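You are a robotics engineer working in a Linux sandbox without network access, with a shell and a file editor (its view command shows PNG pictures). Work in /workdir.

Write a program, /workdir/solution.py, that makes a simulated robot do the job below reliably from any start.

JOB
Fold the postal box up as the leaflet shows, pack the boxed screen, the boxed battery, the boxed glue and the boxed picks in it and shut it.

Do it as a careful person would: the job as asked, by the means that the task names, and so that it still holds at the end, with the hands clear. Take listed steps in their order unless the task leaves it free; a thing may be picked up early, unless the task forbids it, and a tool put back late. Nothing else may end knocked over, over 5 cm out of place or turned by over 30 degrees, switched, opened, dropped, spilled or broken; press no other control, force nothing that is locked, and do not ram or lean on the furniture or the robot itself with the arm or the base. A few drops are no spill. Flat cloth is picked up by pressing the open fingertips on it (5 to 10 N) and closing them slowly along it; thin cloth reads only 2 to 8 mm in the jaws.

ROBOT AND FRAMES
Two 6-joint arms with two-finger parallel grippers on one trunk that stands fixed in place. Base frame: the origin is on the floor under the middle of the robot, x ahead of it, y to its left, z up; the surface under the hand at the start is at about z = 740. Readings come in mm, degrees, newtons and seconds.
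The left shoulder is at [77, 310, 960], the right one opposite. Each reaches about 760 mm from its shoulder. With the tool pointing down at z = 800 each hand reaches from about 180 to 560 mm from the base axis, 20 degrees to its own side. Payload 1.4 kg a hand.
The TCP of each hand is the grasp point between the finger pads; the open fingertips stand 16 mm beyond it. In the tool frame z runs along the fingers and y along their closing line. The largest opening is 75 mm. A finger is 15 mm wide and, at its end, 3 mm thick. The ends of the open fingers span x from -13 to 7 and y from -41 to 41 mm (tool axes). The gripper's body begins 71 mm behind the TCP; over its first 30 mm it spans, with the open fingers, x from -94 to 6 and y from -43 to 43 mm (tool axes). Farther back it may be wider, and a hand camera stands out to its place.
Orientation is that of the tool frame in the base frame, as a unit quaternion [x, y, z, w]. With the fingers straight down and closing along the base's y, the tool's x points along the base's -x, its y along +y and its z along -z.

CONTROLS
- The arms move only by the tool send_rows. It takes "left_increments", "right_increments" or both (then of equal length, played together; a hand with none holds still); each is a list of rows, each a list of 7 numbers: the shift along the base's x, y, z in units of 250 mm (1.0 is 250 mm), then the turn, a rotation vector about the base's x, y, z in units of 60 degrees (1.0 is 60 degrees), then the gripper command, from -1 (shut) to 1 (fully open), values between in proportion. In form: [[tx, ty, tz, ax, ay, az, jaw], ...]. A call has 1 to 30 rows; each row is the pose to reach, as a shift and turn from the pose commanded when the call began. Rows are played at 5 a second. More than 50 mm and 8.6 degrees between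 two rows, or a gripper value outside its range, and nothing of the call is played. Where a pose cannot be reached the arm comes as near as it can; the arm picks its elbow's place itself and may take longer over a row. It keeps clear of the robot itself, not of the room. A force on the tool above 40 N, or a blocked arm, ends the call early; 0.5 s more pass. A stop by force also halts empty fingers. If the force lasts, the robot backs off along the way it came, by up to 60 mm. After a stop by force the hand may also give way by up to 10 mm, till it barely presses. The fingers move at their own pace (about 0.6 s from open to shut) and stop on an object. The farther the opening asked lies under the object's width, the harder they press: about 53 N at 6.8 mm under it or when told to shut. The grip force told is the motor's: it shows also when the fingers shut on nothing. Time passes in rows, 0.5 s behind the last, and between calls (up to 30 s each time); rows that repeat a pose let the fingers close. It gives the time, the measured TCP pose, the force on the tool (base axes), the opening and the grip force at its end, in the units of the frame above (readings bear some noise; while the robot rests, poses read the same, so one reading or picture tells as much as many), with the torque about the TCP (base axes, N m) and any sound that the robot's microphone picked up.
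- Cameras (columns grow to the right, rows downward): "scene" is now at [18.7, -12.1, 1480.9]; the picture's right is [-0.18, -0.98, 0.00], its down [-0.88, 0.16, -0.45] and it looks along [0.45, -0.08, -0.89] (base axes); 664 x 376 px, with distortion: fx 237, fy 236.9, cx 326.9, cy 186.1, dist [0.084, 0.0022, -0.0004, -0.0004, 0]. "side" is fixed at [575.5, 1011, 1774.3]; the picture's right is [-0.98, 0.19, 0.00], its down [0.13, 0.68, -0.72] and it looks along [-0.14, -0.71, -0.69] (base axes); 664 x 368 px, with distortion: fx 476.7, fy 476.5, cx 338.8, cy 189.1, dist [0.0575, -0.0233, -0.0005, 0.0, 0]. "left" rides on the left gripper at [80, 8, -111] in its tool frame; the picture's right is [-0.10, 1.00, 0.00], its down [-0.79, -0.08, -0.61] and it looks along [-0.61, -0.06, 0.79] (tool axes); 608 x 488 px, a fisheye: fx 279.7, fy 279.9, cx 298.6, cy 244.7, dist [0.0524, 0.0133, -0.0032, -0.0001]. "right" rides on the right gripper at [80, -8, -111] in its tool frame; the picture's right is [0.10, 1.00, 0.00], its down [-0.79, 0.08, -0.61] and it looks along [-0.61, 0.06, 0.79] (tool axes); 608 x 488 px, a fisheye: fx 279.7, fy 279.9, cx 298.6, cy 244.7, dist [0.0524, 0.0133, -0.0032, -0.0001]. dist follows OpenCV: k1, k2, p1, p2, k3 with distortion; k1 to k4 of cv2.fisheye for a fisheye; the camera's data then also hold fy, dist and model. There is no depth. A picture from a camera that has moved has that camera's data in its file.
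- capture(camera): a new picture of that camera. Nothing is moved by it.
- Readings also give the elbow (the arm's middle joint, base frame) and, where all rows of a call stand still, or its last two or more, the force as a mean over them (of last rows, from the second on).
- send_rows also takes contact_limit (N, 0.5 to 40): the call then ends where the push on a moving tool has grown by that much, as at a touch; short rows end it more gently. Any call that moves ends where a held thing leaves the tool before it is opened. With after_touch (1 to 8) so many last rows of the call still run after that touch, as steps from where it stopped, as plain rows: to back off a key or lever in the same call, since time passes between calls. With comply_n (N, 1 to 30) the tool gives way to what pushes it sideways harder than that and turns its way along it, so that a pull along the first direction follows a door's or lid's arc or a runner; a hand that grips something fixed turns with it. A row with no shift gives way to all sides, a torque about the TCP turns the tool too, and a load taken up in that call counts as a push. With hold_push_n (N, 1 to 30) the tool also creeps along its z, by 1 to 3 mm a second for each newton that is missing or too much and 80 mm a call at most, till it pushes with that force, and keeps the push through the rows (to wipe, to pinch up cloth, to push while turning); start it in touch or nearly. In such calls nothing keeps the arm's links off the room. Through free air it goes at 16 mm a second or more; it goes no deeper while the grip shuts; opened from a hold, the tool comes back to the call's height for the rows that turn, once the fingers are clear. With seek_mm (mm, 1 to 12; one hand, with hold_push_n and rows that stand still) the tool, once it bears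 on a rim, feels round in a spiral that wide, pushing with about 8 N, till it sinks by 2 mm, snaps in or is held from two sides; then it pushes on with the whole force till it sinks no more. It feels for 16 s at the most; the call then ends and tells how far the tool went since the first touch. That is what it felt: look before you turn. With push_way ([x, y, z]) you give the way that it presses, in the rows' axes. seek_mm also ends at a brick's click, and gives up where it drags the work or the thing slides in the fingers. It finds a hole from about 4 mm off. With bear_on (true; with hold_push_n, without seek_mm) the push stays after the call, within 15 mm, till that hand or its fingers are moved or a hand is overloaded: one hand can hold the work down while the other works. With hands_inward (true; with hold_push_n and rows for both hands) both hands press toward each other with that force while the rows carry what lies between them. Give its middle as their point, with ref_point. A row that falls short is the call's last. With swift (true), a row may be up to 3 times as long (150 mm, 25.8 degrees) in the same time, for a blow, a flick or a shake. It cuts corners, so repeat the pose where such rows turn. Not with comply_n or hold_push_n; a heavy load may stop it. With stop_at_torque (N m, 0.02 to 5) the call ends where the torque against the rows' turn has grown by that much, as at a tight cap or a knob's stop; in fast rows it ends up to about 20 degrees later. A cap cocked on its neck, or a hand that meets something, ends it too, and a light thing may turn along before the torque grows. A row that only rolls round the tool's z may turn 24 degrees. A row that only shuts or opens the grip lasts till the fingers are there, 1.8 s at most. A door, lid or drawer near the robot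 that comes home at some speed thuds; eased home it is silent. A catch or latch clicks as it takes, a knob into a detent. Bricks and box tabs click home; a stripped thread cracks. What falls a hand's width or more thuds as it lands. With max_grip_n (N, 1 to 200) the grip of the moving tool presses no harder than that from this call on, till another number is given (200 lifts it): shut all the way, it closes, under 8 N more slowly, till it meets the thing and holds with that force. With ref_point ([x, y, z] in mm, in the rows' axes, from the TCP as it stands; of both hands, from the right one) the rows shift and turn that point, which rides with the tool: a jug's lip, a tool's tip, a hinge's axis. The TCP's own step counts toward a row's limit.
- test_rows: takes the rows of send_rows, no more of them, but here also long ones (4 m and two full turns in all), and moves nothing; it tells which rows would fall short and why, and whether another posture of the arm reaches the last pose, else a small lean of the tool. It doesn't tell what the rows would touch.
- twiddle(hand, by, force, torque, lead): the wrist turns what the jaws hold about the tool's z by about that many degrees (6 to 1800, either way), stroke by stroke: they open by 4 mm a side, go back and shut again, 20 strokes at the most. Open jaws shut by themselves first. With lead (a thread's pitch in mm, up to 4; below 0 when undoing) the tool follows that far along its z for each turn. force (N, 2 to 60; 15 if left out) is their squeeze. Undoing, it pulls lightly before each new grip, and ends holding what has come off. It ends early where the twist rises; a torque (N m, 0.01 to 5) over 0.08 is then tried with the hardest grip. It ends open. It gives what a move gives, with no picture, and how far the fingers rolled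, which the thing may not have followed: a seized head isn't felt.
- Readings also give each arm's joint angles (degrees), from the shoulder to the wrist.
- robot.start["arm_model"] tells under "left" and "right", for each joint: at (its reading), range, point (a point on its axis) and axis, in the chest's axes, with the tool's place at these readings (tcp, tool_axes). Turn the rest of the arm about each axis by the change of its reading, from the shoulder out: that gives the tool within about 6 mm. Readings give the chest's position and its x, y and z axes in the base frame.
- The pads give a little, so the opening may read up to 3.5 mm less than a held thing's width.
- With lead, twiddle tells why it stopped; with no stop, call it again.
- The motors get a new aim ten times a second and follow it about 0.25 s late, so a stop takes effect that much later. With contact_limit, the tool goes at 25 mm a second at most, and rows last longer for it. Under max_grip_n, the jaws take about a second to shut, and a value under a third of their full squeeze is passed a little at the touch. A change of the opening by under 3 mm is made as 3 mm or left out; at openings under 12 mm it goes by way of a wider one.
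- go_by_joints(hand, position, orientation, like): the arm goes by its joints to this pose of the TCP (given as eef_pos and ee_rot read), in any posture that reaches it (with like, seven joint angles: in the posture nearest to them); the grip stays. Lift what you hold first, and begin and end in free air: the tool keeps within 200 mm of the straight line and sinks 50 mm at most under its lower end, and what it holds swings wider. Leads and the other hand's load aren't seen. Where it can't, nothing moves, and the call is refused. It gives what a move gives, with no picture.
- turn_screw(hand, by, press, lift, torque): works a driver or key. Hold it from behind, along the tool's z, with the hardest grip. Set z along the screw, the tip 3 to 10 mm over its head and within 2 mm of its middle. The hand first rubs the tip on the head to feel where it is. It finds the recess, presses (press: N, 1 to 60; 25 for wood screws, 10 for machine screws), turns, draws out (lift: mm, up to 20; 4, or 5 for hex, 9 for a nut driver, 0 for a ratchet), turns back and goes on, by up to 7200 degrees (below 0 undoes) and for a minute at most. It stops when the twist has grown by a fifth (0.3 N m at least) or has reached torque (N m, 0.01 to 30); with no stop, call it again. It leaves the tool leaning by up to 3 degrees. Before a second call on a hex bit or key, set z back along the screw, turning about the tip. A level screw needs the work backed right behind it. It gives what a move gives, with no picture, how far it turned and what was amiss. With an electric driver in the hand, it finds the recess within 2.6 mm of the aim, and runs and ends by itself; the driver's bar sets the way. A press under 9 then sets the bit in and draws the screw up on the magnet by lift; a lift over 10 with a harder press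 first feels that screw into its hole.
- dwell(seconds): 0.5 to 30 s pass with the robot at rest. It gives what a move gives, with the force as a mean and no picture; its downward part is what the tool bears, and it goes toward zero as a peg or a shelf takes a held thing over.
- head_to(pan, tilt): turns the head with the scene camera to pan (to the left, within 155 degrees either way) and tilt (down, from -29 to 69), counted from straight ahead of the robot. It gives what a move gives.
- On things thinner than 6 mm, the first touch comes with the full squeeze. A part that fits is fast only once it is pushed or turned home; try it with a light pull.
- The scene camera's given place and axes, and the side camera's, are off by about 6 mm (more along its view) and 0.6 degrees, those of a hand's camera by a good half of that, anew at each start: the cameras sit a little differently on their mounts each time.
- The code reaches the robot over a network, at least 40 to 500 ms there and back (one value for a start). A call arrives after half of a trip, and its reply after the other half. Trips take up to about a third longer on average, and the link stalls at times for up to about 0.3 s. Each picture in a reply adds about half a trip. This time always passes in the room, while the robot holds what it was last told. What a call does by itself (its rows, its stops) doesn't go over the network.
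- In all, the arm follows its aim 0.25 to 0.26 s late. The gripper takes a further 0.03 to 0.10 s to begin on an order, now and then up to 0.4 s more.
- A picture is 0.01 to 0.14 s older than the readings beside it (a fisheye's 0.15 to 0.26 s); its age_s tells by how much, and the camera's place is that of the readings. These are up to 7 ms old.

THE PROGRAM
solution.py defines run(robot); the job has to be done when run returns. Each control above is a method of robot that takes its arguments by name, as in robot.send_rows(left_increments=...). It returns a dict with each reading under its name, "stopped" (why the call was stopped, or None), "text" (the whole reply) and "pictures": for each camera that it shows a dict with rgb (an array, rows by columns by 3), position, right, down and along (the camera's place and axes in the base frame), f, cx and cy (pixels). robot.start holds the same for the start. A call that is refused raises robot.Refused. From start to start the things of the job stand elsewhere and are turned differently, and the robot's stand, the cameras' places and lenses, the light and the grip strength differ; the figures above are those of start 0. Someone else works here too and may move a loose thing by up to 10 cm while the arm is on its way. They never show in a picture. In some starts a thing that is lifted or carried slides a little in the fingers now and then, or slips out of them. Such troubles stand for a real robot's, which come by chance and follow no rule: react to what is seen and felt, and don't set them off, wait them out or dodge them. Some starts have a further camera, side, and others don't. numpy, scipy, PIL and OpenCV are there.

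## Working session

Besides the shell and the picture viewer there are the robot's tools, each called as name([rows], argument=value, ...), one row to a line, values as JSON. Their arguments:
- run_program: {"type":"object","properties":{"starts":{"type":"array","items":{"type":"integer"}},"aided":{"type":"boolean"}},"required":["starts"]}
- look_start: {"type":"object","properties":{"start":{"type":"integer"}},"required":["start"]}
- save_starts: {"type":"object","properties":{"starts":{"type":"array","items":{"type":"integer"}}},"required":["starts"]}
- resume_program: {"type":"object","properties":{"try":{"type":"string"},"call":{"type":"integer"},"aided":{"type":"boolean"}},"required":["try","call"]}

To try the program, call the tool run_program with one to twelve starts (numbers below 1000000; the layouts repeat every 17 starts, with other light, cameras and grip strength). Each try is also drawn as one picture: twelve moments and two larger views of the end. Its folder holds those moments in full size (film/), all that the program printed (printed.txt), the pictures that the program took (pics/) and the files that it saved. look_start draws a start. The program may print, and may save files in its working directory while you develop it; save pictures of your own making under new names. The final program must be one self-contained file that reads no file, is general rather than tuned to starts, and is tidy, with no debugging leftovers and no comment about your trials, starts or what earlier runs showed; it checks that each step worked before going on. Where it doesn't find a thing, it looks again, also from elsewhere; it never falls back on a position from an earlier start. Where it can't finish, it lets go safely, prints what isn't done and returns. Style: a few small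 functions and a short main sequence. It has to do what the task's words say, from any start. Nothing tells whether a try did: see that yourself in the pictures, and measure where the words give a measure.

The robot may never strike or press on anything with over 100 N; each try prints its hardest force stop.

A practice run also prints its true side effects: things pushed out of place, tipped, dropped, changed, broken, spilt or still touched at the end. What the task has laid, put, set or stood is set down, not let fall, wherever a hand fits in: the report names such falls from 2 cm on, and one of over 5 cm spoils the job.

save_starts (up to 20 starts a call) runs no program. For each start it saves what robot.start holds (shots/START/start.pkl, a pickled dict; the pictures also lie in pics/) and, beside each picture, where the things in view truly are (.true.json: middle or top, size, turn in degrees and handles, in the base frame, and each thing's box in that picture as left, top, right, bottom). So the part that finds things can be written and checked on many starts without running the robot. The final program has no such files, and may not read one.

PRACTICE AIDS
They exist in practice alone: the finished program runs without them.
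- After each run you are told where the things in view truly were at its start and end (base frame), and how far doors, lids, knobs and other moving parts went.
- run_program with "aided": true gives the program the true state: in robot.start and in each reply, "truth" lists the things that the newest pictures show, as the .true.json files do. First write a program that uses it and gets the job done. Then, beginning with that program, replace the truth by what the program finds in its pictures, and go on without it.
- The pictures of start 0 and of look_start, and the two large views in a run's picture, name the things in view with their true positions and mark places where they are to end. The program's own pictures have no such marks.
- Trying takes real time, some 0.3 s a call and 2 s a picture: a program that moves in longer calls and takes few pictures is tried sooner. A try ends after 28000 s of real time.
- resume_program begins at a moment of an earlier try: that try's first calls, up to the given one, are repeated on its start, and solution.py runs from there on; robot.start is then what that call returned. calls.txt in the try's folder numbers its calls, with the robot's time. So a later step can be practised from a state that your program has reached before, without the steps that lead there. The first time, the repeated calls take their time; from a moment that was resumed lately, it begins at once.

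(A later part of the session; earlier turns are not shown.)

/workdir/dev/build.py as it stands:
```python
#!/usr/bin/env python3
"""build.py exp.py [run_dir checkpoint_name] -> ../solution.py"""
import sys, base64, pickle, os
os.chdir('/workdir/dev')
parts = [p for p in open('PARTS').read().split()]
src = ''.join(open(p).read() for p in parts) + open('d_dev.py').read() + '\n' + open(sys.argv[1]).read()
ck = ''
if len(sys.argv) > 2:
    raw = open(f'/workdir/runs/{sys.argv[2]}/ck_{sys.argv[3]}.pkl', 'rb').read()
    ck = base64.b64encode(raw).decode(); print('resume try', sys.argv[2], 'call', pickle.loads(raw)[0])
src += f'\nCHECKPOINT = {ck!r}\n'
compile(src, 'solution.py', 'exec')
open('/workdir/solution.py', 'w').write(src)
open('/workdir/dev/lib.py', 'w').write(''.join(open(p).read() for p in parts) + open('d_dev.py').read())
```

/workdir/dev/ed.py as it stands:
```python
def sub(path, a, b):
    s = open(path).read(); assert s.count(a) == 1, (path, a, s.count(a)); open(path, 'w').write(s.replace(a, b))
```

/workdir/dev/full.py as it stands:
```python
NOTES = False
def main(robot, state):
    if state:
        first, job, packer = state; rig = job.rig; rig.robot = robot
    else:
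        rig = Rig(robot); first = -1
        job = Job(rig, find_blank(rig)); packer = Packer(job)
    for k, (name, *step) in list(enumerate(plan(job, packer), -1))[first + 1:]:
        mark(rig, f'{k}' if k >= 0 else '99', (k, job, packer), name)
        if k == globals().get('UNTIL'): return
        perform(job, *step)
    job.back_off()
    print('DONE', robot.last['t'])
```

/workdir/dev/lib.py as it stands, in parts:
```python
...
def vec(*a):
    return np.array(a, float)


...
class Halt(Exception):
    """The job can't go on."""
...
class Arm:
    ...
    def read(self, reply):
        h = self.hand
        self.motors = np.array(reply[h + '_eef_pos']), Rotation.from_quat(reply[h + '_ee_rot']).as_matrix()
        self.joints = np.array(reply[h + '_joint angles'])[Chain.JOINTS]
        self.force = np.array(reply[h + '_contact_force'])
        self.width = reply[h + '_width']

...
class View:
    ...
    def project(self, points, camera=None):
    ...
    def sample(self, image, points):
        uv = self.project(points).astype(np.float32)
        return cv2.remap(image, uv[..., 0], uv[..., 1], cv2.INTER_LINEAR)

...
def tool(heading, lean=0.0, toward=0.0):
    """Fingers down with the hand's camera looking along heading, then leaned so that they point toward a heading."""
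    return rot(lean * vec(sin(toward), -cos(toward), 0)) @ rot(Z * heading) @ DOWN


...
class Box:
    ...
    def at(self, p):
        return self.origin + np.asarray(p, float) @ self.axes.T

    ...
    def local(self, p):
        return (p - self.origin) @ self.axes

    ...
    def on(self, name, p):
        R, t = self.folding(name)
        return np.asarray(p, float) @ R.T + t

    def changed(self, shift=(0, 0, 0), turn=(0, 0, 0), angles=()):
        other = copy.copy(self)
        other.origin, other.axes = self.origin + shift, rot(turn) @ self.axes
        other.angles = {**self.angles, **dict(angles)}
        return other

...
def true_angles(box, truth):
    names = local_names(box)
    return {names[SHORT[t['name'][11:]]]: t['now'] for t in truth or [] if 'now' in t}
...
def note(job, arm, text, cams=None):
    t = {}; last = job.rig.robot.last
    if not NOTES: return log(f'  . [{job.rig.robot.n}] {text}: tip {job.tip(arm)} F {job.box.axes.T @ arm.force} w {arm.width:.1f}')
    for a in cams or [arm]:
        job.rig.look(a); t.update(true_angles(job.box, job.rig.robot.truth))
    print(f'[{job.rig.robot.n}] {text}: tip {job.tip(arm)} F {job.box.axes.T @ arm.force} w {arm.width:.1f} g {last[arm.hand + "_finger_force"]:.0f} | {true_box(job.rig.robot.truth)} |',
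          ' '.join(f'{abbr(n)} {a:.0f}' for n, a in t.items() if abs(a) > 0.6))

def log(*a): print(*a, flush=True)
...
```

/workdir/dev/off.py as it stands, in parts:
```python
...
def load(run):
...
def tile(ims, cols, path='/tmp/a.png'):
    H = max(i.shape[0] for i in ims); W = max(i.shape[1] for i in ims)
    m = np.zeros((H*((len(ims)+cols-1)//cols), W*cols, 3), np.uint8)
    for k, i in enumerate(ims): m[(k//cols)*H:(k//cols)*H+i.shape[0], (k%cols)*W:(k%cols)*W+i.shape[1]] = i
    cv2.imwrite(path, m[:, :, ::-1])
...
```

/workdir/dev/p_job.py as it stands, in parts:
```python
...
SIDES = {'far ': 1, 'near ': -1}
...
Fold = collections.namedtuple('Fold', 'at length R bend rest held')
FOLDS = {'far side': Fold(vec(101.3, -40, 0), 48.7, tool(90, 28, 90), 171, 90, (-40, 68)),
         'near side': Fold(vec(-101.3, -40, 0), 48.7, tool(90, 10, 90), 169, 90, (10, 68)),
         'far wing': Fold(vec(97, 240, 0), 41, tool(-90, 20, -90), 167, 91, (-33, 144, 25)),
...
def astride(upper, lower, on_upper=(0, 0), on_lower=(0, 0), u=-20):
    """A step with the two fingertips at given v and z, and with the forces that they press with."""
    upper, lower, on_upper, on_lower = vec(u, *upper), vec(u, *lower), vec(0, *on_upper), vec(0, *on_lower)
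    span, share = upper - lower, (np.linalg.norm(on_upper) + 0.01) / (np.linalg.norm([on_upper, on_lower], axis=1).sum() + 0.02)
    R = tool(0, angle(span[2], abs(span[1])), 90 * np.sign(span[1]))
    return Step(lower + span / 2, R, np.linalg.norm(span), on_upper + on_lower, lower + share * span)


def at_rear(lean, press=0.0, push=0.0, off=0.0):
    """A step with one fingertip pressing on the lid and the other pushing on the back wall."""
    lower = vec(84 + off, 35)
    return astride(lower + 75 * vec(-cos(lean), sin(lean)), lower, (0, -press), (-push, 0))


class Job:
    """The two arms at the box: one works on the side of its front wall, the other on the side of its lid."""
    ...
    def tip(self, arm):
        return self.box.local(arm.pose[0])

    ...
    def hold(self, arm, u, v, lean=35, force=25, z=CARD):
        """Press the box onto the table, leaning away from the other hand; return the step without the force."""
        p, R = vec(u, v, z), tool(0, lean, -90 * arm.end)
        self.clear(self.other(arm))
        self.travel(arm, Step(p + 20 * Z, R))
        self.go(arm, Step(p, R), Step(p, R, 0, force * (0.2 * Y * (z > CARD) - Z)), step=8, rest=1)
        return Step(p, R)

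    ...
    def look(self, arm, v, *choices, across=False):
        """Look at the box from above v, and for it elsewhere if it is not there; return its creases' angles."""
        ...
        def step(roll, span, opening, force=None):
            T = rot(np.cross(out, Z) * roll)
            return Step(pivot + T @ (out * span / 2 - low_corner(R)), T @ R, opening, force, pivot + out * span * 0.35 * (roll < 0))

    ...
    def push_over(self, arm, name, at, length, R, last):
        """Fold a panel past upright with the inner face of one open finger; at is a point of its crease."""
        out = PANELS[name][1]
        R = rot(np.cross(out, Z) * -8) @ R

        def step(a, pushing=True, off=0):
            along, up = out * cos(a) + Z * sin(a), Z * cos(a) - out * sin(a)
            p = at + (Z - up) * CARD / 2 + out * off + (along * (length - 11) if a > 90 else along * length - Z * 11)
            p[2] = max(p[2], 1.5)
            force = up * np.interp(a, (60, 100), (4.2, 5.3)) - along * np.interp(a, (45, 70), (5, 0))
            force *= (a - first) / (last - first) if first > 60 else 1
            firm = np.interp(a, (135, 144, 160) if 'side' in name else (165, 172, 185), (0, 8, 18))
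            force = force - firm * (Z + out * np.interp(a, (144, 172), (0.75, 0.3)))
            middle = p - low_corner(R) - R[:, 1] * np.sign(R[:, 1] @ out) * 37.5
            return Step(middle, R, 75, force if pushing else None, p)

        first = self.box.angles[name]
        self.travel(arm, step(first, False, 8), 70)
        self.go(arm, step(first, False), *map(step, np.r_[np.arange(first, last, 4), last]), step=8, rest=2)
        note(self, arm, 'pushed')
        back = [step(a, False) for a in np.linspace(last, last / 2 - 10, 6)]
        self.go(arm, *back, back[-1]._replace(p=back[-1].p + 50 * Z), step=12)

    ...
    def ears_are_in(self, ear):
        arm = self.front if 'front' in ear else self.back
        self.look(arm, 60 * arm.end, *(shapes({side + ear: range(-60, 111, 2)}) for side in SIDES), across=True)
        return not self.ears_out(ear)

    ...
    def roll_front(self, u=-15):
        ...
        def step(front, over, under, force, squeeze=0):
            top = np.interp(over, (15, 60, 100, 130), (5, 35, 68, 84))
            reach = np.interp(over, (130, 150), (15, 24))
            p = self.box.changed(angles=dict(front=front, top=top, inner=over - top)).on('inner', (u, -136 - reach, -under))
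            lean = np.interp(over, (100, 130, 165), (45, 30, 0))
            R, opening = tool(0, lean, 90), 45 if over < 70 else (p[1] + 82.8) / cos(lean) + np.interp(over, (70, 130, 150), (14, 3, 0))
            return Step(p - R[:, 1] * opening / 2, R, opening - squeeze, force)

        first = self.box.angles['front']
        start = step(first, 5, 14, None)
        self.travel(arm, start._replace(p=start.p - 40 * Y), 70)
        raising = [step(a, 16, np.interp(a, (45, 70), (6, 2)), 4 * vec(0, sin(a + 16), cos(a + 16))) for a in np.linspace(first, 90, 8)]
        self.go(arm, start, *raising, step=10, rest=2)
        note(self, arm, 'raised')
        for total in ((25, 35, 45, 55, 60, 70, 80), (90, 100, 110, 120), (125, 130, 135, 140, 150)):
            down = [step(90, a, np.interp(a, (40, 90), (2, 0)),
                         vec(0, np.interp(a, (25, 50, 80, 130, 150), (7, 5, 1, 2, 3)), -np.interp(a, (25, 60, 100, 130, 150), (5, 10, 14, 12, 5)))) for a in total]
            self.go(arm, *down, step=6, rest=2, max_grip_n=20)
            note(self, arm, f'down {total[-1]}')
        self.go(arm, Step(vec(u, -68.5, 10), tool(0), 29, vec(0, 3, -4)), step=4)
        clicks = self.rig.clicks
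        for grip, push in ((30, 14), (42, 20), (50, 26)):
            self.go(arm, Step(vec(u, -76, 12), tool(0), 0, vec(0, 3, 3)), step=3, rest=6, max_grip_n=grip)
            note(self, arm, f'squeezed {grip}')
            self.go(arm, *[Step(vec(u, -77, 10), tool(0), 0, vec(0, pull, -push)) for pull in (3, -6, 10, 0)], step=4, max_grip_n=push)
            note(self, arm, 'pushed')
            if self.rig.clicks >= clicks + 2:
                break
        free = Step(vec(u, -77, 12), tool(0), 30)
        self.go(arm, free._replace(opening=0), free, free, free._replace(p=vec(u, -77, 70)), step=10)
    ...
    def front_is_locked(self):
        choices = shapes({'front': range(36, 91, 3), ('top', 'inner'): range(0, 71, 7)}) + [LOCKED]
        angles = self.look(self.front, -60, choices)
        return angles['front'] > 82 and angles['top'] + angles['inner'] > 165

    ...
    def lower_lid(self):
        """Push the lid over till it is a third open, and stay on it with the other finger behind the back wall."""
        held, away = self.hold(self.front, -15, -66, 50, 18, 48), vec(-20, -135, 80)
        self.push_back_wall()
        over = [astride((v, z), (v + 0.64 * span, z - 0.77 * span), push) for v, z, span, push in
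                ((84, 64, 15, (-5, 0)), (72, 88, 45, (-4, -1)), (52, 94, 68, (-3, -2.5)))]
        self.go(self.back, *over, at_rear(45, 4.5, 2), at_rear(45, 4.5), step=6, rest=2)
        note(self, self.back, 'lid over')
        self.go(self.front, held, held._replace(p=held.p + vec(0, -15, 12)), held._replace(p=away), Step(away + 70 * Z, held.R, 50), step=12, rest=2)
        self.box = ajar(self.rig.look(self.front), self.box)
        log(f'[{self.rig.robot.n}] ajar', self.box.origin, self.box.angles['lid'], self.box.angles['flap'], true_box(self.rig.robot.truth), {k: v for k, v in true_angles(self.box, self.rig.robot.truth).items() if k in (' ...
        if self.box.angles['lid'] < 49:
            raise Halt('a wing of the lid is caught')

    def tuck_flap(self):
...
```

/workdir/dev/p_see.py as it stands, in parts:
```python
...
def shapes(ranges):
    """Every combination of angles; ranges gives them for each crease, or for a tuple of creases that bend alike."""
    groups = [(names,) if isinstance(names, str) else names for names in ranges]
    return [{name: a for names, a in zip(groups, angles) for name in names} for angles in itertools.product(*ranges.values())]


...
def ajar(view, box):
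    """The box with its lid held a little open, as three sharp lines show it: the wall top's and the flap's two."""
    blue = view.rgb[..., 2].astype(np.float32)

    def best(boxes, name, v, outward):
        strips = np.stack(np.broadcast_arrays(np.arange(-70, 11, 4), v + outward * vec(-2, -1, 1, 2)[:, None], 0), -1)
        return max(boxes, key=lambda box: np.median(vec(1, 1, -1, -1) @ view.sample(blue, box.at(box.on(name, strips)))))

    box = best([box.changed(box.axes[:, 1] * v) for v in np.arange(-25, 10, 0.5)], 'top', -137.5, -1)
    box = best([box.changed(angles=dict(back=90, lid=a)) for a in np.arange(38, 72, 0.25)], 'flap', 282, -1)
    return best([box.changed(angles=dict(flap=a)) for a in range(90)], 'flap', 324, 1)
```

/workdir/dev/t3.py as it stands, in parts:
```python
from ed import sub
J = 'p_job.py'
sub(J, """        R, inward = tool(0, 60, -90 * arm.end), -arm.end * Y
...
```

```bash
cd /workdir/dev; cat t2.py; grep -h "ajar" /workdir/runs/07*_start*/log.txt | cut -c1-200
```

```text
from off import *
import glob, os
def bright_end(view, boxes, name, v, way):
    blue = view.rgb[..., 2].astype(np.float32)
    grid = np.stack(np.broadcast_arrays(np.arange(-70, 11, 4.), v + way * vec(-2, -1, 1, 2)[:, None], 0), -1)
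    drop = lambda box: np.median(vec(1, 1, -1, -1) @ view.sample(blue, box.at(box.on(name, grid))))
    best = max(boxes, key=drop)
    return best, drop(best)
ims = []
for run in sorted(os.listdir('/workdir/runs')):
    if run[:3] < '057' or not os.path.exists(f'/workdir/runs/{run}/views.pkl'): continue
    txt = open(f'/workdir/runs/{run}/log.txt').read()
    if 'lid over' not in txt: continue
    rig, views = load(run)
    before = None
    for v in views:
        if v.prior is None: continue
        if not (v.choices and list(v.choices[0][0]) == ['lid'] and v.prior.angles['back'] == 90):
            before = v; continue
        b = v.prior
        tb = lambda v: next(t for t in v.truth if t['name'] == 'postal box')
        moved = (np.array(tb(v)['centre']) - tb(before)['centre']) @ b.axes[:, 1]
        t = true_angles(b, v.truth)
        b1, d1 = bright_end(v, [b.changed(b.axes[:, 1] * s) for s in np.arange(-25, 10, 0.5)], 'top', -137.5, -1)
        b2, d2 = bright_end(v, [b1.changed(angles={'lid': a}) for a in np.arange(38, 72, 0.25)], 'flap', 282, -1)
        b3, d3 = bright_end(v, [b2.changed(angles={'flap': a}) for a in np.arange(0, 90, 1)], 'flap', 324, 1)
        print(run, v.n, f"shift {b.local(b1.origin)[1]:.1f}/{moved:.1f} d{d1:.0f} slope {90 + b2.angles['lid']:.1f}/{t.get('back', 0) + t.get('lid', 0):.1f} d{d2:.0f} flap {b3.angles['flap']:.0f}/{t.get('flap', 0):.0f} (prior {b.angles['flap']:.0f}) d{d3:.0f} back {t.get('back', 0):.1f}")
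        im = np.ascontiguousarray(v.rgb.copy())
        for name, vv in (('top', -137.5), ('flap', 282), ('flap', 324)):
            for p in v.project(b3.at(b3.on(name, [(u, vv, 0) for u in range(-70, 11, 8)]))): cv2.circle(im, tuple(np.round(p * 16).astype(int).tolist()), 14, (255, 0, 0), -1, cv2.LINE_AA, 4)
        im = im[20:320, 170:440].copy(); cv2.putText(im, f'{run[:3]}/{run[9:]} {v.n}', (4, 16), 0, 0.5, (255, 0, 0), 2); ims.append(im)
tile(ims, 7)
[467] ajar [392.5  19.7 740. ] 58.5 47 395,21,741 179 t0 {'back': 90.5, 'near back ear': 90.1, 'lid': 57.7, 'flap': 48.6, 'far back ear': 90.0, 'near wing': 87.6, 'near side': 89.8, 'top': 94.1, 'far 
[466] ajar [392.4  26.6 740. ] 55.5 47 394,23,741 177 t0 {'lid': 54.3, 'flap': 50.2, 'near wing': 90.2, 'far wing': 90.7}
[494] ajar [389.8  33.8 740. ] 49.5 46 388,31,741 178 t0 {'lid': 48.3, 'flap': 48.4, 'near wing': 89.7, 'far wing': 90.4}
[466] ajar [391.2  35.  740. ] 51.75 47 390,32,741 179 t0 {'lid': 50.6, 'flap': 49.1, 'near wing': 90.7, 'far wing': 91.5}
[534] ajar [392.   28.9 740. ] 55.0 50 400,25,741 177 t0 {'lid': 54.2, 'flap': 51.1, 'near wing': 89.0, 'far wing': 90.5}
[513] ajar [392.4 -19.9 740. ] 56.25 49 384,-23,741 1 t0 {'lid': 55.1, 'flap': 51.0, 'near wing': 90.5, 'far wing': 92.3}
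[436] ajar [392.   15.6 740. ] 54.5 49 387,24,741 179 t0 {'lid': 53.4, 'flap': 50.3, 'near wing': 90.3, 'far wing': 89.4}
[443] ajar [392.  -29.2 740. ] 57.0 49 386,-34,741 -1 t0 {'lid': 55.9, 'flap': 51.0, 'near wing': 91.6, 'far wing': 92.4}
[439] ajar [386.   53.9 740. ] 71.25 29 393,57,741 178 t0 {'lid': 35.6, 'flap': 48.4, 'near wing': 92.5}
[469] ajar [384.8  36.1 740. ] 67.25 35 393,86,741 179 t0 {'lid': 58.7, 'near wing': 90.1, 'flap': -1.8, 'far wing': 90.1}
[516] ajar [391.   28.5 740. ] 59.5 47 391,29,741 -180 t0 {'lid': 58.3, 'flap': 49.9, 'near wing': 90.4, 'far wing': 91.5}
[460] ajar [392.5 -34.7 740. ] 52.75 54 392,-36,741 0 t0 {'lid': 52.4, 'flap': 51.1, 'near wing': 90.6, 'far wing': 91.1}
```

```bash
cd /workdir/dev; cat > t2.py <<'E'
from off import *
import glob, os, re
def bright_end(view, boxes, name, v, way):
    blue = view.rgb[..., 2].astype(np.float32)
    grid = np.stack(np.broadcast_arrays(np.arange(-70, 11, 4.), v + way * vec(-2, -1, 1, 2)[:, None], 0), -1)
    def drop(box):
        s = view.sample(blue, box.at(box.on(name, grid)))
        return np.median(vec(1, 1, -1, -1) @ s)
    best = max(boxes, key=drop)
    return best, drop(best)
ims = []
for run in sorted(os.listdir('/workdir/runs')):
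    if run[:3] < sys.argv[1] or not os.path.exists(f'/workdir/runs/{run}/views.pkl'): continue
    txt = open(f'/workdir/runs/{run}/log.txt').read()
    ns = [int(n) for n in re.findall(r'\[(\d+)\] ajar', txt)]
    if not ns: continue
    rig, views = load(run)
    before = None
    for v in views:
        if v.n not in ns:
            if v.prior is not None and v.arm: before = v
            continue
        b = before.prior.changed(angles=dict(back=90, lid=55, flap=50))
        tb = lambda v: next(t for t in v.truth if t['name'] == 'postal box')
        moved = (np.array(tb(v)['centre']) - tb(before)['centre']) @ b.axes[:, 1]
        t = true_angles(b, v.truth)
        b1, d1 = bright_end(v, [b.changed(b.axes[:, 1] * s) for s in np.arange(-45, 10, 0.5)], 'top', -137.5, -1)
        b2, d2 = bright_end(v, [b1.changed(angles={'lid': a}) for a in np.arange(24, 68, 0.25)], 'flap', 282, -1)
        b3, d3 = bright_end(v, [b2.changed(angles={'flap': a}) for a in np.arange(0, 90, 1)], 'flap', 324, 1)
        print(run, v.n, f"shift {b.local(b1.origin)[1]:.1f}/{moved:.1f} d{d1:.0f} lid {b2.angles['lid']:.1f}/{t.get('lid', 0):.1f} d{d2:.0f} flap {b3.angles['flap']:.0f}/{t.get('flap', 0):.0f} d{d3:.0f} back {t.get('back', 0):.1f} white {np.percentile(v.rgb[..., 2], 90)}")
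        im = np.ascontiguousarray(v.rgb.copy())
        for name, vv in (('top', -137.5), ('flap', 282), ('flap', 324)):
            for p in v.project(b3.at(b3.on(name, [(u, vv, 0) for u in range(-70, 11, 8)]))): cv2.circle(im, tuple(np.round(p * 16).astype(int).tolist()), 14, (255, 0, 0), -1, cv2.LINE_AA, 4)
        im = im[0:320, 170:440].copy(); cv2.putText(im, f'{run[:3]}/{run[9:]} {v.n}', (4, 16), 0, 0.5, (255, 0, 0), 2); ims.append(im)
tile(ims, 6)
E
./py t2.py 070
```

```text
071_start27 467 shift -2.5/-1.0 d100 lid 58.2/57.7 d110 flap 48/49 d271 back 90.5 white 163.0
072_start34 466 shift -4.0/-1.0 d207 lid 55.2/54.3 d149 flap 47/50 d393 back 90.5 white 221.0
072_start35 494 shift -10.0/-8.0 d159 lid 49.0/48.3 d179 flap 47/48 d266 back 90.5 white 186.0
072_start36 466 shift -12.0/-8.0 d202 lid 51.5/50.6 d205 flap 46/49 d314 back 90.5 white 183.0
072_start37 534 shift -3.0/-1.0 d195 lid 55.0/54.2 d126 flap 49/51 d327 back 90.5 white 214.0
072_start38 513 shift -2.0/-3.0 d104 lid 56.0/55.1 d63 flap 50/51 d286 back 90.5 white 203.0
072_start39 436 shift -2.0/-1.0 d178 lid 54.5/53.4 d99 flap 48/50 d297 back 90.5 white 190.0
072_start41 443 shift 1.0/-2.0 d136 lid 56.8/55.9 d70 flap 49/51 d257 back 90.5 white 152.0
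072_start42 439 shift -26.5/-25.0 d148 lid 35.5/35.6 d54 flap 50/48 d90 back 90.6 white 168.0
072_start42 469 shift -30.0/-16.0 d152 lid 67.0/58.7 d40 flap 6/-2 d29 back 67.5 white 169.0
072_start44 516 shift -2.0/0.0 d164 lid 59.2/58.3 d131 flap 48/50 d319 back 90.5 white 172.0
072_start45 460 shift -3.5/-7.0 d177 lid 52.8/52.4 d66 flap 53/51 d324 back 90.6 white 208.0
```

View /tmp/a.png

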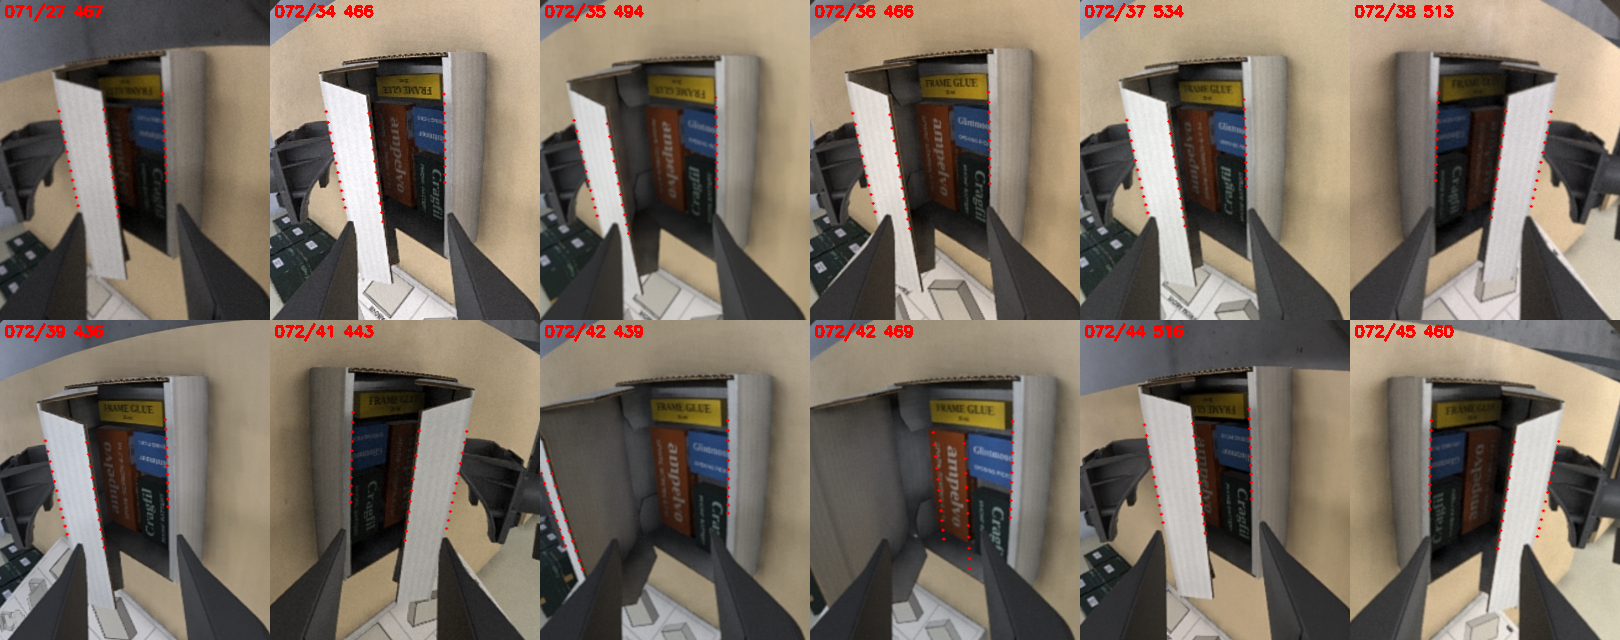

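```bash
cd /workdir/dev; cat > /tmp/e.py <<'E'
from ed import sub
sub('p_job.py', "tool(90, 28, 90), 171, 90", "tool(90, 28, 90), 166, 91")
sub('p_job.py', "tool(90, 10, 90), 169, 90", "tool(90, 10, 90), 165, 91")
sub('p_job.py', "np.r_[np.arange(first, last, 4), last]), step=8, rest=2)", "np.r_[np.arange(first, last, 4), last]), step=8, rest=7 if 'side' in name else 2)")
sub('p_job.py', "range(-60, 111, 2)}) for side in SIDES)", "range(-60, 111 if self.tries else 45, 2)}) for side in SIDES)")
sub('p_job.py', """        first = self.box.angles['front']
        start = step(first, 5, 14, None)""", """        first = min(self.box.angles['front'], 50)
        start = step(first, 5, 14, None)""")
sub('p_job.py', """            note(self, arm, f'down {total[-1]}')
""", """            note(self, arm, f'down {total[-1]}')
            if total[0] > 80 and self.tip(arm)[2] > 38:
                raise Halt('the inner wall does not go down')
""")
sub('p_job.py', "shapes({'front': range(36, 91, 3), ('top', 'inner')", "shapes({'front': range(27, 91, 3), ('top', 'inner')")
sub('p_job.py', "self.hold(self.front, -15, -66, 50, 18, 48)", "self.hold(self.front, -15, -66, 50, 22, 48)")
sub('p_job.py', """        over = [astride((v, z), (v + 0.64 * span, z - 0.77 * span), push) for v, z, span, push in
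                ((84, 64, 15, (-5, 0)), (72, 88, 45, (-4, -1)), (52, 94, 68, (-3, -2.5)))]
        self.go(self.back, *over, at_rear(45, 4.5, 2), at_rear(45, 4.5), step=6, rest=2)
""", """        over = [astride((v, z), (v + span, z - span), push) for v, z, span, push in
                ((104, 70, 2, (-2, 0)), (110, 160, 2, (-1.5, 0)), (76, 160, 18, (-2.5, -1)), (50, 145, 42, (-2.5, -2)),
                 (39, 122, 53, (-3, -2.5)), (41, 97, 53, (-3, -3)))]
        self.go(self.back, *over, at_rear(45, 4.5, 2), at_rear(45, 4.5), step=8, rest=2)
""")
sub('p_job.py', """        self.box = ajar(self.rig.look(self.front), self.box)
        log(f'[{self.rig.robot.n}] ajar', self.box.origin,""", """        box = ajar(self.rig.look(self.front), self.box)
        if not box:
            raise Halt('the lid has not come over')
        self.box = box
        log(f'[{self.rig.robot.n}] ajar', self.box.origin,""")
sub('p_job.py', """        if self.box.angles['lid'] < 49:
            raise Halt('a wing of the lid is caught')
""", """        if box.angles['lid'] < 46:
            raise Halt('the lid does not come down')
""")
sub('p_see.py', """    \"\"\"The box with its lid held a little open, as three sharp lines show it: the wall top's and the flap's two.\"\"\"
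    blue = view.rgb[..., 2].astype(np.float32)

    def best(boxes, name, v, outward):
        strips = np.stack(np.broadcast_arrays(np.arange(-70, 11, 4), v + outward * vec(-2, -1, 1, 2)[:, None], 0), -1)
        return max(boxes, key=lambda box: np.median(vec(1, 1, -1, -1) @ view.sample(blue, box.at(box.on(name, strips)))))

    box = best([box.changed(box.axes[:, 1] * v) for v in np.arange(-25, 10, 0.5)], 'top', -137.5, -1)
    box = best([box.changed(angles=dict(back=90, lid=a)) for a in np.arange(38, 72, 0.25)], 'flap', 282, -1)
    return best([box.changed(angles=dict(flap=a)) for a in range(90)], 'flap', 324, 1)
""", """    \"\"\"The box with its lid held a little open, from three lines: the wall top's and the flap's two. None if they are faint.\"\"\"
    blue = view.rgb[..., 2].astype(np.float32)

    def sharpness(name, v, outward, box):
        strips = np.stack(np.broadcast_arrays(np.arange(-70, 11, 4), v + outward * vec(-2, -1, 1, 2)[:, None], 0), -1)
        return np.median(vec(1, 1, -1, -1) @ view.sample(blue, box.at(box.on(name, strips))))

    ridge, crease, edge = (functools.partial(sharpness, *line) for line in (('top', -137.5, -1), ('flap', 282, -1), ('flap', 324, 1)))
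    box = max((box.changed(box.axes[:, 1] * v) for v in np.arange(-40, 10, 0.5)), key=ridge)
    box = max((box.changed(angles=dict(back=90, lid=a)) for a in np.arange(26, 68, 0.25)), key=crease)
    box = max((box.changed(angles=dict(flap=a)) for a in range(90)), key=edge)
    return box if edge(box) > 0.8 * np.percentile(blue, 90) else None
""")
E
./py /tmp/e.py; grep -h "== 16" /workdir/runs/072_start42/log.txt; cat > e41.py <<'E'
NOTES = True
_go = Job.go
def go(self, arm, *steps, **options):
    if sys._getframe(1).f_code.co_name == 'lower_lid' and arm is self.back:
        for s in steps:
            _go(self, arm, s, **dict(options, rest=0))
            p, R = arm.pose
            tips = [self.box.local(p + k * R[:, 1] * arm.width / 2)[1:] for k in (-1, 1)]
            note(self, arm, f'tips {tips[0]} {tips[1]}', [self.back, self.front])
    else:
        _go(self, arm, *steps, **options)
Job.go = go
E
cat full.py | grep -v "^NOTES" >> e41.py; python3 build.py e41.py 072_start42 16; timeout 500 python3 dry.py 0 | grep -i "shut\|FAIL\|side"
```

```text
[427] == 16 shut the lid
resume try 072_start42 call 427
```

resume_program(try="072_start42", call=427, aided=true)

```text
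start 42: the program ran to its end; ended at 1587 s after 208 calls; force stops 3, the hardest at 48 N; side effects: none; picture: runs/077_start42/film.png
truly, at the start (base frame, mm): postal box middle [386.0, 2.0, 741.0], turned -158.0 degrees; boxed screen middle [303.0, 285.0, 749.0], turned 141.0 degrees; postal box inside top [387.0, 1.0, 743.0], turned -158.0 degrees; boxed battery middle [633.0, 222.0, 749.0], turned 81.0 degrees; boxed glue middle [445.0, -384.0, 750.0], turned 85.0 degrees; boxed picks middle [565.0, -393.0, 748.0], turned -169.0 degrees; postal box right back ear middle [309.0, -142.0, 741.0], turned to 0.0 degrees (shut 90.0, open 0.0); postal box right side middle [270.0, -45.0, 741.0], turned to 0.0 degrees (shut 90.0, open 0.0); postal box right lid wing middle [358.0, -235.0, 741.0], turned to 0.0 degrees (shut 90.0, open 0.0); postal box back wall middle [426.0, -96.0, 741.0], turned to -0.0 degrees (shut 90.0, open 0.0); postal box right front ear middle [229.0, 55.0, 741.0], turned to -0.0 degrees (shut 90.0, open 0.0); postal box wall top middle [336.0, 126.0, 741.0], turned to -0.0 degrees (shut 90.0, open 0.0); postal box front wall middle [346.0, 100.0, 741.0], turned to -0.0 degrees (shut 90.0, open 0.0); postal box inner wall middle [326.0, 150.0, 741.0], turned to 0.0 degrees (shut 90.0, open 0.0); postal box lid middle [464.0, -189.0, 741.0], turned to 0.0 degrees (shut 90.0, open 0.0); postal box lid flap middle [500.0, -278.0, 741.0], turned to 0.0 degrees (shut 90.0, open 0.0)
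truly, at the end (base frame, mm): postal box middle [387.0, 75.0, 741.0], turned 178.0 degrees; boxed screen middle [405.0, 42.0, 752.0], turned 92.0 degrees; postal box inside top [387.0, 73.0, 743.0], turned 178.0 degrees; boxed battery middle [437.0, 100.0, 752.0], turned 90.0 degrees; boxed glue middle [319.0, 72.0, 753.0], turned 179.0 degrees; boxed picks middle [364.0, 105.0, 751.0], turned 178.0 degrees; postal box lid flap middle [385.0, 25.0, 931.0], turned to 61.6 degrees (shut 90.0, open 0.0); postal box lid middle [384.0, -15.0, 854.0], turned to 52.8 degrees (shut 90.0, open 0.0); postal box right lid wing middle [286.0, 7.0, 852.0], turned to 85.7 degrees (shut 90.0, open 0.0); postal box left lid wing middle [483.0, 0.0, 852.0], turned to 85.8 degrees (shut 90.0, open 0.0); postal box wall top middle [390.0, 153.0, 789.0], turned to 94.2 degrees (shut 90.0, open 0.0); postal box inner wall middle [390.0, 150.0, 765.0], turned to 84.9 degrees (shut 90.0, open 0.0); postal box front wall middle [390.0, 157.0, 766.0], turned to 89.4 degrees (shut 90.0, open 0.0); postal box right side middle [286.0, 78.0, 766.0], turned to 89.7 degrees (shut 90.0, open 0.0); postal box right front ear middle [318.0, 156.0, 766.0], turned to 89.6 degrees (shut 90.0, open 0.0); postal box left side middle [489.0, 71.0, 766.0], turned to 89.7 degrees (shut 90.0, open 0.0)
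truly, parts that move: postal box right back ear turns from 90 (shut) to 0 (open) degrees: 0 at the start, -78.1 to 162.1 on the way, 87 at the end; postal box right side turns from 90 (shut) to 0 (open) degrees: 0 at the start, 0 to 161.1 on the way, 89.7 at the end; postal box right lid wing turns from 90 (shut) to 0 (open) degrees: 0 at the start, 0 to 172 on the way, 85.7 at the end; postal box back wall turns from 90 (shut) to 0 (open) degrees: -0 at the start, -1 to 91.3 on the way, 53.3 at the end; postal box right front ear turns from 90 (shut) to 0 (open) degrees: -0 at the start, -78.1 to 162.7 on the way, 89.6 at the end; postal box wall top turns from 90 (shut) to 0 (open) degrees: -0 at the start, -0 to 98 on the way, 94.2 at the end; postal box front wall turns from 90 (shut) to 0 (open) degrees: -0 at the start, -0.1 to 90.6 on the way, 89.4 at the end; postal box inner wall turns from 90 (shut) to 0 (open) degrees: 0 at the start, -0.1 to 107.6 on the way, 84.9 at the end
```

```bash
cd /workdir/dev; W=220 ./lg
```

```text
077_start42
[427] == 16 shut the lid
hidden? [np.float64(0.5), np.float64(0.8), np.float64(0.8), np.float64(0.5)]
[432] look l [385.1  29.8] -1.2 q0.91 | 393,32,741 179 t0 | back 36 lid 6/4
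[437] wall up: tip [-20.8  83.4  42.8] F [0.2 8.7 1.9] w 0.1 g 0 | 393,32,741 179 t0 | top 94 back 90 front 91 inner 85 NFE 91 NBE 90 lid 5 FFE 91 FBE 90 NW 92
[440] tips [103.5  69. ] [101.8  70.7]: tip [-20.1 102.6  69.9] F [-0.3 -0.1 -0.9] w 2.4 g 0 | 393,32,741 179 t0 | top 94 front 91 inner 85 lid 5 NFE 91 back 76 NBE 89 NW 92 FFE 91 FBE 89
[443] tips [110.6 157.9] [109.  159.6]: tip [-21.9 109.8 158.7] F [-0.  -0.4 -0.8] w 2.4 g 0 | 393,32,741 179 t0 | top 94 front 91 inner 85 lid 8 flap 48 NFE 91 NW 92 FFE 91 NS 90 FW 92
[446] tips [ 92.5 143.8] [ 74.8 161.7]: tip [-21.8  83.7 152.7] F [-0.9  1.   0.7] w 25.2 g 0 | 393,32,741 179 t0 | top 94 front 91 inner 85 lid 10 NFE 91 flap 48 NW 92 FFE 91 NS 90 FW 92
[449] tips [ 92.8 101.4] [ 50.7 142.6]: tip [-19.6  71.7 122. ] F [0.4 2.1 1.9] w 58.9 g 0 | 393,32,741 179 t0 | top 94 lid 20 front 91 inner 85 NFE 91 NW 92 FFE 91 flap 48 back 90 NS 90
[452] tips [90.6 70.3] [ 37.8 123.3]: tip [-19.3  64.2  96.8] F [0.4 0.8 3. ] w 74.8 g 0 | 393,32,741 179 t0 | top 94 front 91 inner 85 lid 32 NFE 91 back 90 NW 92 FFE 91 NBE 90 NS 90
[455] tips [90.4 47.5] [ 38.3 101.1]: tip [-18.7  64.3  74.3] F [1.3 0.5 4.2] w 74.8 g 0 | 393,32,741 179 t0 | top 94 front 91 inner 85 lid 42 NFE 91 back 90 NBE 90 FFE 91 NW 92 FBE 90
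[458] tips [84.1 34.8] [31.4 87.9]: tip [-19.8  57.7  61.3] F [-0.9  0.6  2.1] w 74.8 g 1 | 393,32,741 179 t0 | top 94 front 91 inner 85 back 90 lid 54 NFE 91 NBE 90 flap 48 FFE 91 NW 92
[461] tips [87.5 32.6] [33.5 84.3]: tip [-20.   60.5  58.5] F [-0.5  0.1  2.9] w 74.8 g 0 | 393,32,741 179 t0 | top 94 front 91 inner 85 back 90 NFE 91 lid 56 NBE 90 flap 48 FFE 91 NW 92
[462] lid over: tip [-20.   60.5  58.5] F [-0.5  0.1  2.9] w 74.8 g 0 | 393,32,741 179 t0 | top 94 front 91 inner 85 back 90 NFE 91 lid 56 NBE 90 flap 48 FFE 91 NW 92
[464] ajar [385.1  27.8 740. ] 57.5 47 393,32,741 179 t0 {'lid': 56.9, 'flap': 48.4, 'near wing': 92.5, 'far wing': 92.5}
[467] tucked: tip [-21.9 -74.2  36.7] F [-1.6 -4.7 -0.5] w 32.1 g 0 | 393,30,741 179 t0 | top 94 front 89 inner 85 flap 113 back 90 lid 80 NFE 90 NBE 90 NW 92 FFE 90
hidden? [np.float64(9.3), inf, inf, inf]
[475] look l [389.1  29.7] -0.6 q0.96 | 394,32,741 180 t0 | back 85 lid 88/84 flap 85/91
[476] look l [389.2  29.3] -0.6 q0.99 | 394,32,741 180 t0 | 
[481] wall up: tip [-22.3  93.5  42.5] F [ 0.5 23.6 11.1] w 0.0 g 0 | 395,21,741 -179 t0 | top 94 flap 92 back 87 front 89 inner 85 NBE 89 NFE 90 lid 86 FFE 90 FBE 89
[484] tips [101.8  69.5] [100.5  70.9]: tip [-20.  101.2  70.2] F [ 0.4 -1.  -0.5] w 1.9 g 0 | 394,22,741 -179 t0 | top 94 flap 92 front 90 inner 86 back 87 NFE 90 NBE 89 FFE 90 lid 85 FBE 89
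[487] tips [108.9 159.4] [107.6 160.7]: tip [-18.9 108.2 160. ] F [ 0.2 -0.4 -0.8] w 1.9 g 0 | 394,22,741 -179 t0 | top 94 flap 92 front 90 inner 86 NFE 90 FFE 90 lid 85 NW 91 NS 90 FW 93
[490] tips [ 91.7 143.3] [ 74.  161.2]: tip [-20.7  82.8 152.3] F [-2.   0.7  0.2] w 25.1 g 0 | 394,22,741 -179 t0 | top 94 flap 92 front 90 inner 86 NFE 90 FFE 90 lid 85 NW 91 NS 90 back 87
[493] tips [ 91.7 103.7] [ 49.9 145.2]: tip [-20.3  70.8 124.5] F [-0.5 -0.1 -0.1] w 58.9 g 0 | 394,22,741 -179 t0 | top 94 flap 92 front 90 inner 86 NFE 90 FFE 90 lid 85 back 87 NBE 89 NW 91
[496] tips [91.8 68.7] [ 38.2 121.2]: tip [-19.6  65.   95. ] F [0.5 1.3 0.1] w 75.0 g 0 | 394,22,741 -179 t0 | top 94 flap 92 front 90 inner 86 NFE 90 lid 85 back 87 FFE 90 NBE 89 NW 91
[499] tips [90.1 52.1] [ 38.7 105.9]: tip [-21.3  64.4  79. ] F [ 0.2  7.3 13.5] w 74.5 g 0 | 394,22,741 -179 t0 | top 94 flap 98 front 90 inner 86 lid 75 NFE 90 back 90 NBE 90 FFE 90 NW 91
[502] tips [87.8 46.9] [ 36. 100.]: tip [-23.5  61.9  73.4] F [ 2.5 19.8 30.9] w 74.2 g 0 | 394,22,741 -179 t0 | top 94 flap 99 front 90 inner 86 lid 75 NFE 90 back 91 NBE 109 FFE 90 NW 91
[505] tips [88.6 46.2] [36.9 99.3]: tip [-23.4  62.8  72.8] F [ 1.4 19.3 31.7] w 74.2 g 0 | 394,22,741 -179 t0 | top 94 flap 99 front 91 inner 86 lid 75 NFE 90 back 91 NBE 109 FFE 90 NW 91
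[506] lid over: tip [-23.4  62.8  72.8] F [ 1.4 19.3 31.7] w 74.2 g 0 | 394,22,741 -179 t0 | top 94 flap 99 front 91 inner 86 lid 75 NFE 90 back 91 NBE 109 FFE 90 NW 91
HALT the lid has not come over ['shut:1278', 'lower_lid:1252']
[515] look S [492.4 -83.8] 3.0 q0.32 | 393,38,741 180 t0 | 
hidden? [np.float64(0.5), np.float64(1.1), np.float64(0.8), np.float64(0.6)]
[519] look l [384.6  27.4] -0.7 q0.85 | 393,38,741 180 t0 | front 78/89 back 49/52 lid 58/52
[524] wall up: tip [-19.9  79.7  50.1] F [0.5 2.3 1.6] w 0.0 g 0 | 393,38,741 180 t0 | top 94 inner 85 front 90 back 86 NFE 90 NBE 89 lid 52 FFE 90 flap 62 FBE 89
[527] tips [102.3  70.5] [101.   71.9]: tip [-20.3 101.6  71.2] F [ 0.3  0.9 -0.1] w 1.9 g 0 | 393,38,741 180 t0 | top 94 inner 85 front 90 lid 51 NFE 90 back 52 NBE 87 NW 91 FFE 90 NS 90
[530] tips [111.  158.9] [109.7 160.3]: tip [-19.7 110.4 159.6] F [-0.1  0.3 -0.8] w 1.9 g 0 | 393,38,741 180 t0 | top 94 inner 85 front 90 NFE 90 lid 51 flap 62 FFE 90 NW 91 NS 90 FW 92
[533] tips [ 92.9 142.7] [ 75.2 160.7]: tip [-18.7  84.1 151.7] F [-1.2  0.5  0.2] w 25.2 g 0 | 393,38,741 180 t0 | top 94 inner 85 front 90 lid 51 NFE 90 flap 62 FFE 90 NW 91 NS 90 FW 92
[536] tips [ 91.6 103.4] [ 49.6 145.1]: tip [-19.7  70.6 124.2] F [-0.2  0.  -0.2] w 59.2 g 0 | 393,38,741 180 t0 | top 94 inner 85 front 90 lid 59 NFE 90 flap 62 NW 91 FFE 90 NS 90 back 58
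[539] tips [89.9 77. ] [ 38.4 131.2]: tip [-21.1  64.1 104.1] F [-0.9 12.3 10.6] w 74.8 g 0 | 393,38,741 180 t0 | top 94 lid 61 inner 85 front 90 NFE 90 NW 90 back 63 FFE 90 flap 62 NBE 93
[542] tips [78.2 68. ] [ 33.3 128.1]: tip [-21.9  55.8  98.1] F [ 1.5 14.1 19.3] w 75.0 g 1 | 393,38,741 180 t0 | top 94 lid 60 inner 85 front 90 NFE 90 NW 89 back 66 FFE 90 NBE 102 flap 62
   [543] stopped: stopped in row 2 (right hand): the force on the tool passed its limit at 45 N (the readings are from after the stop); the commanded pose is now the measured one
HALT stopped in row 2 (right hand): the force on the tool passed its limit at 45 N (the readings are from after the stop); the commanded pose is now the measured one ['shut:1278', 'lower_lid:1247', 'go:1754', 'go:894']
[552] look S [389.1  56.2] -2.6 q0.45 | 391,50,741 179 t0 | front 78/89
hidden? [np.float64(0.6), np.float64(0.7), np.float64(0.8), np.float64(0.6)]
[556] look l [381.6  54.5] -0.9 q0.47 | 391,50,741 179 t0 | front 79/89 back 44 lid 60/53
[559] look S [387.9  47.1] -3.0 q0.42 | 391,50,741 179 t0 | front 78/89
[561] look l [382.3  41.3] -1.0 q0.95 | 391,50,741 179 t0 | front 79/89 back 49/53 lid 58/53
[566] wall up: tip [-20.5  80.5  46.5] F [-0.9  1.  -1. ] w 0.0 g 0 | 391,50,741 179 t0 | top 94 inner 85 front 90 back 86 NFE 90 NBE 89 lid 52 flap 62 FFE 90 FBE 89
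[569] tips [101.6  71. ] [100.3  72.3]: tip [-21.  101.   71.6] F [-0.7 -0.6 -1. ] w 1.9 g 0 | 391,50,741 179 t0 | top 94 inner 85 front 90 lid 51 NFE 90 back 53 NBE 87 NW 88 FFE 90 NS 90
[572] tips [108.1 159.1] [106.7 160.4]: tip [-21.1 107.4 159.7] F [-0.7  0.2 -0.9] w 1.9 g 0 | 391,50,741 179 t0 | top 94 inner 85 front 90 NFE 90 lid 51 flap 62 FFE 90 NW 88 NS 90 FW 90
[575] tips [ 92.3 143.8] [ 74.7 161.8]: tip [-20.1  83.5 152.8] F [1.6 0.5 0.7] w 25.2 g 0 | 391,50,741 179 t0 | top 94 inner 85 front 90 lid 52 NFE 90 flap 62 FFE 90 NW 88 NS 90 FW 90
[578] tips [ 90.9 102.3] [ 49.3 143.9]: tip [-20.1  70.1 123.1] F [-0.5  0.3  1.1] w 58.9 g 0 | 391,50,741 179 t0 | top 94 inner 85 lid 59 front 90 NFE 90 flap 62 NW 88 FFE 90 back 59 NS 90
[581] tips [87.3 77.7] [ 37.  133.3]: tip [-21.   62.2 105.5] F [ 1.1  8.4 10. ] w 75.0 g 0 | 391,50,741 179 t0 | top 94 lid 61 inner 85 front 90 NFE 90 NW 88 FFE 90 back 64 flap 62 NBE 98
[584] tips [77.1 70.2] [ 32.  130.1]: tip [-21.6  54.6 100.2] F [ 1.7 12.2 20.6] w 75.0 g 0 | 391,50,741 179 t0 | top 94 lid 60 inner 85 front 90 NFE 90 NW 86 back 66 FFE 90 flap 62 NBE 104
   [585] stopped: stopped in row 2 (right hand): the force on the tool passed its limit at 47 N (the readings are from after the stop); the commanded pose is now the measured one
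HALT stopped in row 2 (right hand): the force on the tool passed its limit at 47 N (the readings are from after the stop); the commanded pose is now the measured one ['shut:1278', 'lower_lid:1247', 'go:1754', 'go:894']
[594] look S [385.3  55.6] -1.6 q0.46 | 389,63,741 179 t0 | front 79/89
hidden? [np.float64(0.6), np.float64(0.8), np.float64(0.7), np.float64(0.6)]
[598] look l [380.1  54.4] -1.6 q0.72 | 389,63,741 179 t0 | front 81/89 back 48/53 lid 60/53 NW 94/86
[603] wall up: tip [-20.1  80.3  46.4] F [0.2 3.4 0. ] w 0.0 g 0 | 389,63,741 179 t0 | top 94 inner 85 front 90 back 88 NFE 90 NBE 89 lid 52 flap 62 FFE 90 FBE 89
[606] tips [101.4  71. ] [100.1  72.4]: tip [-19.9 100.8  71.7] F [ 1.4  0.1 -0.2] w 1.9 g 0 | 389,63,741 179 t0 | top 94 inner 85 front 90 lid 51 NFE 90 back 54 NBE 87 NW 87 FFE 90 NS 90
[609] tips [109.1 158.4] [107.8 159.8]: tip [-19.7 108.4 159.1] F [ 0.4 -0.  -1. ] w 1.9 g 0 | 389,63,741 179 t0 | top 94 inner 85 front 90 NFE 90 lid 51 flap 62 FFE 90 NW 87 NS 90 FW 87
[612] tips [ 92.4 144.4] [ 74.9 162.3]: tip [-19.6  83.7 153.4] F [-0.8  0.5 -0.1] w 25.1 g 0 | 389,63,741 179 t0 | top 94 inner 85 front 90 lid 52 flap 62 NFE 90 FFE 90 NW 87 NS 90 FW 87
[615] tips [ 91.7 102.8] [ 49.9 144.6]: tip [-20.1  70.8 123.7] F [0.8 0.9 0. ] w 59.1 g 0 | 389,63,741 179 t0 | top 94 inner 85 lid 59 front 90 NFE 90 flap 62 NW 87 FFE 90 back 59 NS 90
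[618] tips [88.7 77.2] [ 38.1 132.5]: tip [-20.7  63.4 104.8] F [-0.2 10.2 10.8] w 75.0 g 0 | 389,63,741 179 t0 | top 94 lid 61 inner 85 front 90 NFE 90 NW 87 back 64 FFE 90 flap 62 NBE 98
[621] tips [77.6 69.4] [ 32.2 129.1]: tip [-21.1  54.9  99.3] F [-1.3 15.8 24.7] w 75.0 g 0 | 389,63,741 179 t0 | top 94 lid 60 inner 85 front 90 NFE 90 NW 86 back 67 FFE 90 flap 62 NBE 107
   [622] stopped: stopped in row 2 (right hand): the force on the tool passed its limit at 48 N (the readings are from after the stop); the commanded pose is now the measured one
HALT stopped in row 2 (right hand): the force on the tool passed its limit at 48 N (the readings are from after the stop); the commanded pose is now the measured one ['shut:1278', 'lower_lid:1247', 'go:1754', 'go:894']
[631] look S [388.8  75.6] -4.9 q0.42 | 387,75,741 178 t0 | front 81/89
hidden? [np.float64(0.6), np.float64(0.9), np.float64(0.7), np.float64(0.6)]
[635] look l [376.9  68.1] -2.3 q0.88 | 387,75,741 178 t0 | back 49 lid 58/53
  File "solution.py", line 1770, in main
    perform(job, *step)
  File "solution.py", line 1570, in perform
    raise Halt(trouble)
<run_path>.Halt: stopped in row 2 (right hand): the force on the tool passed its limit at 48 N (the readings are from after the stop); the commanded pose is now the measured one
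```

```bash
cd /workdir/dev; for s in 34 39 41 44; do W=170 ./lg 072_start$s | sed -n '/ajar/,$p' | cut -c1-170; done; python3 vw.py . 4 0.62 - 464 467 473 475 | tail -1
```

```text
[466] ajar [392.4  26.6 740. ] 55.5 47 394,23,741 177 t0 {'lid': 54.3, 'flap': 50.2, 'near wing': 90.2, 'far wing': 90.7}
  . [468] tucked: tip [-19.4 -74.9  34.8] F [ 1.4 -4.5  0. ] w 31.4
hidden? [np.float64(7.3), inf, inf, inf]
[476] look l [395.5  28. ] -2.5 q0.96 | 395,26,741 177 t0 | back 89 lid 99/95 flap 85/85
[477] look l [395.6  27.6] -2.4 q0.97 | 395,26,741 177 t0 | 
DONE 1391.4
[436] ajar [392.   15.6 740. ] 54.5 49 387,24,741 179 t0 {'lid': 53.4, 'flap': 50.3, 'near wing': 90.3, 'far wing': 89.4}
  . [438] tucked: tip [-20.8 -74.7  35.4] F [-1.2 -3.  -0.5] w 30.8
hidden? [np.float64(7.2), inf, inf, inf]
[446] look l [394.8  16.2] -0.8 q0.97 | 387,24,741 -180 t0 | back 88 lid 97/95 flap 85/85
[447] look l [394.9  15.9] -0.8 q0.97 | 387,24,741 -180 t0 | 
   [449] TIGHT hands 272 platform 168 joints 1
DONE 1368.2
[443] ajar [392.  -29.2 740. ] 57.0 49 386,-34,741 -1 t0 {'lid': 55.9, 'flap': 51.0, 'near wing': 91.6, 'far wing': 92.4}
  . [445] tucked: tip [-20.3 -75.5  35.7] F [-0.2 -3.2  0.2] w 32.4
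hidden? [np.float64(7.3), inf, inf, inf]
[453] look r [393.4 -30.2] -2.2 q0.98 | 387,-35,741 -2 t0 | back 89 lid 95/95 flap 85/85
[454] look r [393.4 -30.1] -2.2 q0.98 | 387,-35,741 -2 t0 | 
DONE 1361.4
[516] ajar [391.   28.5 740. ] 59.5 47 391,29,741 -180 t0 {'lid': 58.3, 'flap': 49.9, 'near wing': 90.4, 'far wing': 91.5}
  . [518] tucked: tip [-20.4 -75.7  35.5] F [-1.  -3.8 -0.8] w 32.8
hidden? [np.float64(7.3), inf, inf, inf]
[526] look l [389.9  31.4] 0.4 q1.00 | 391,33,741 -179 t0 | back 88 lid 93/95 flap 85/85
[527] look l [390.3  31.3] 0.4 q1.00 | 391,33,741 -179 t0 | 
DONE 1416.6
4 (303, 1508, 3)
```

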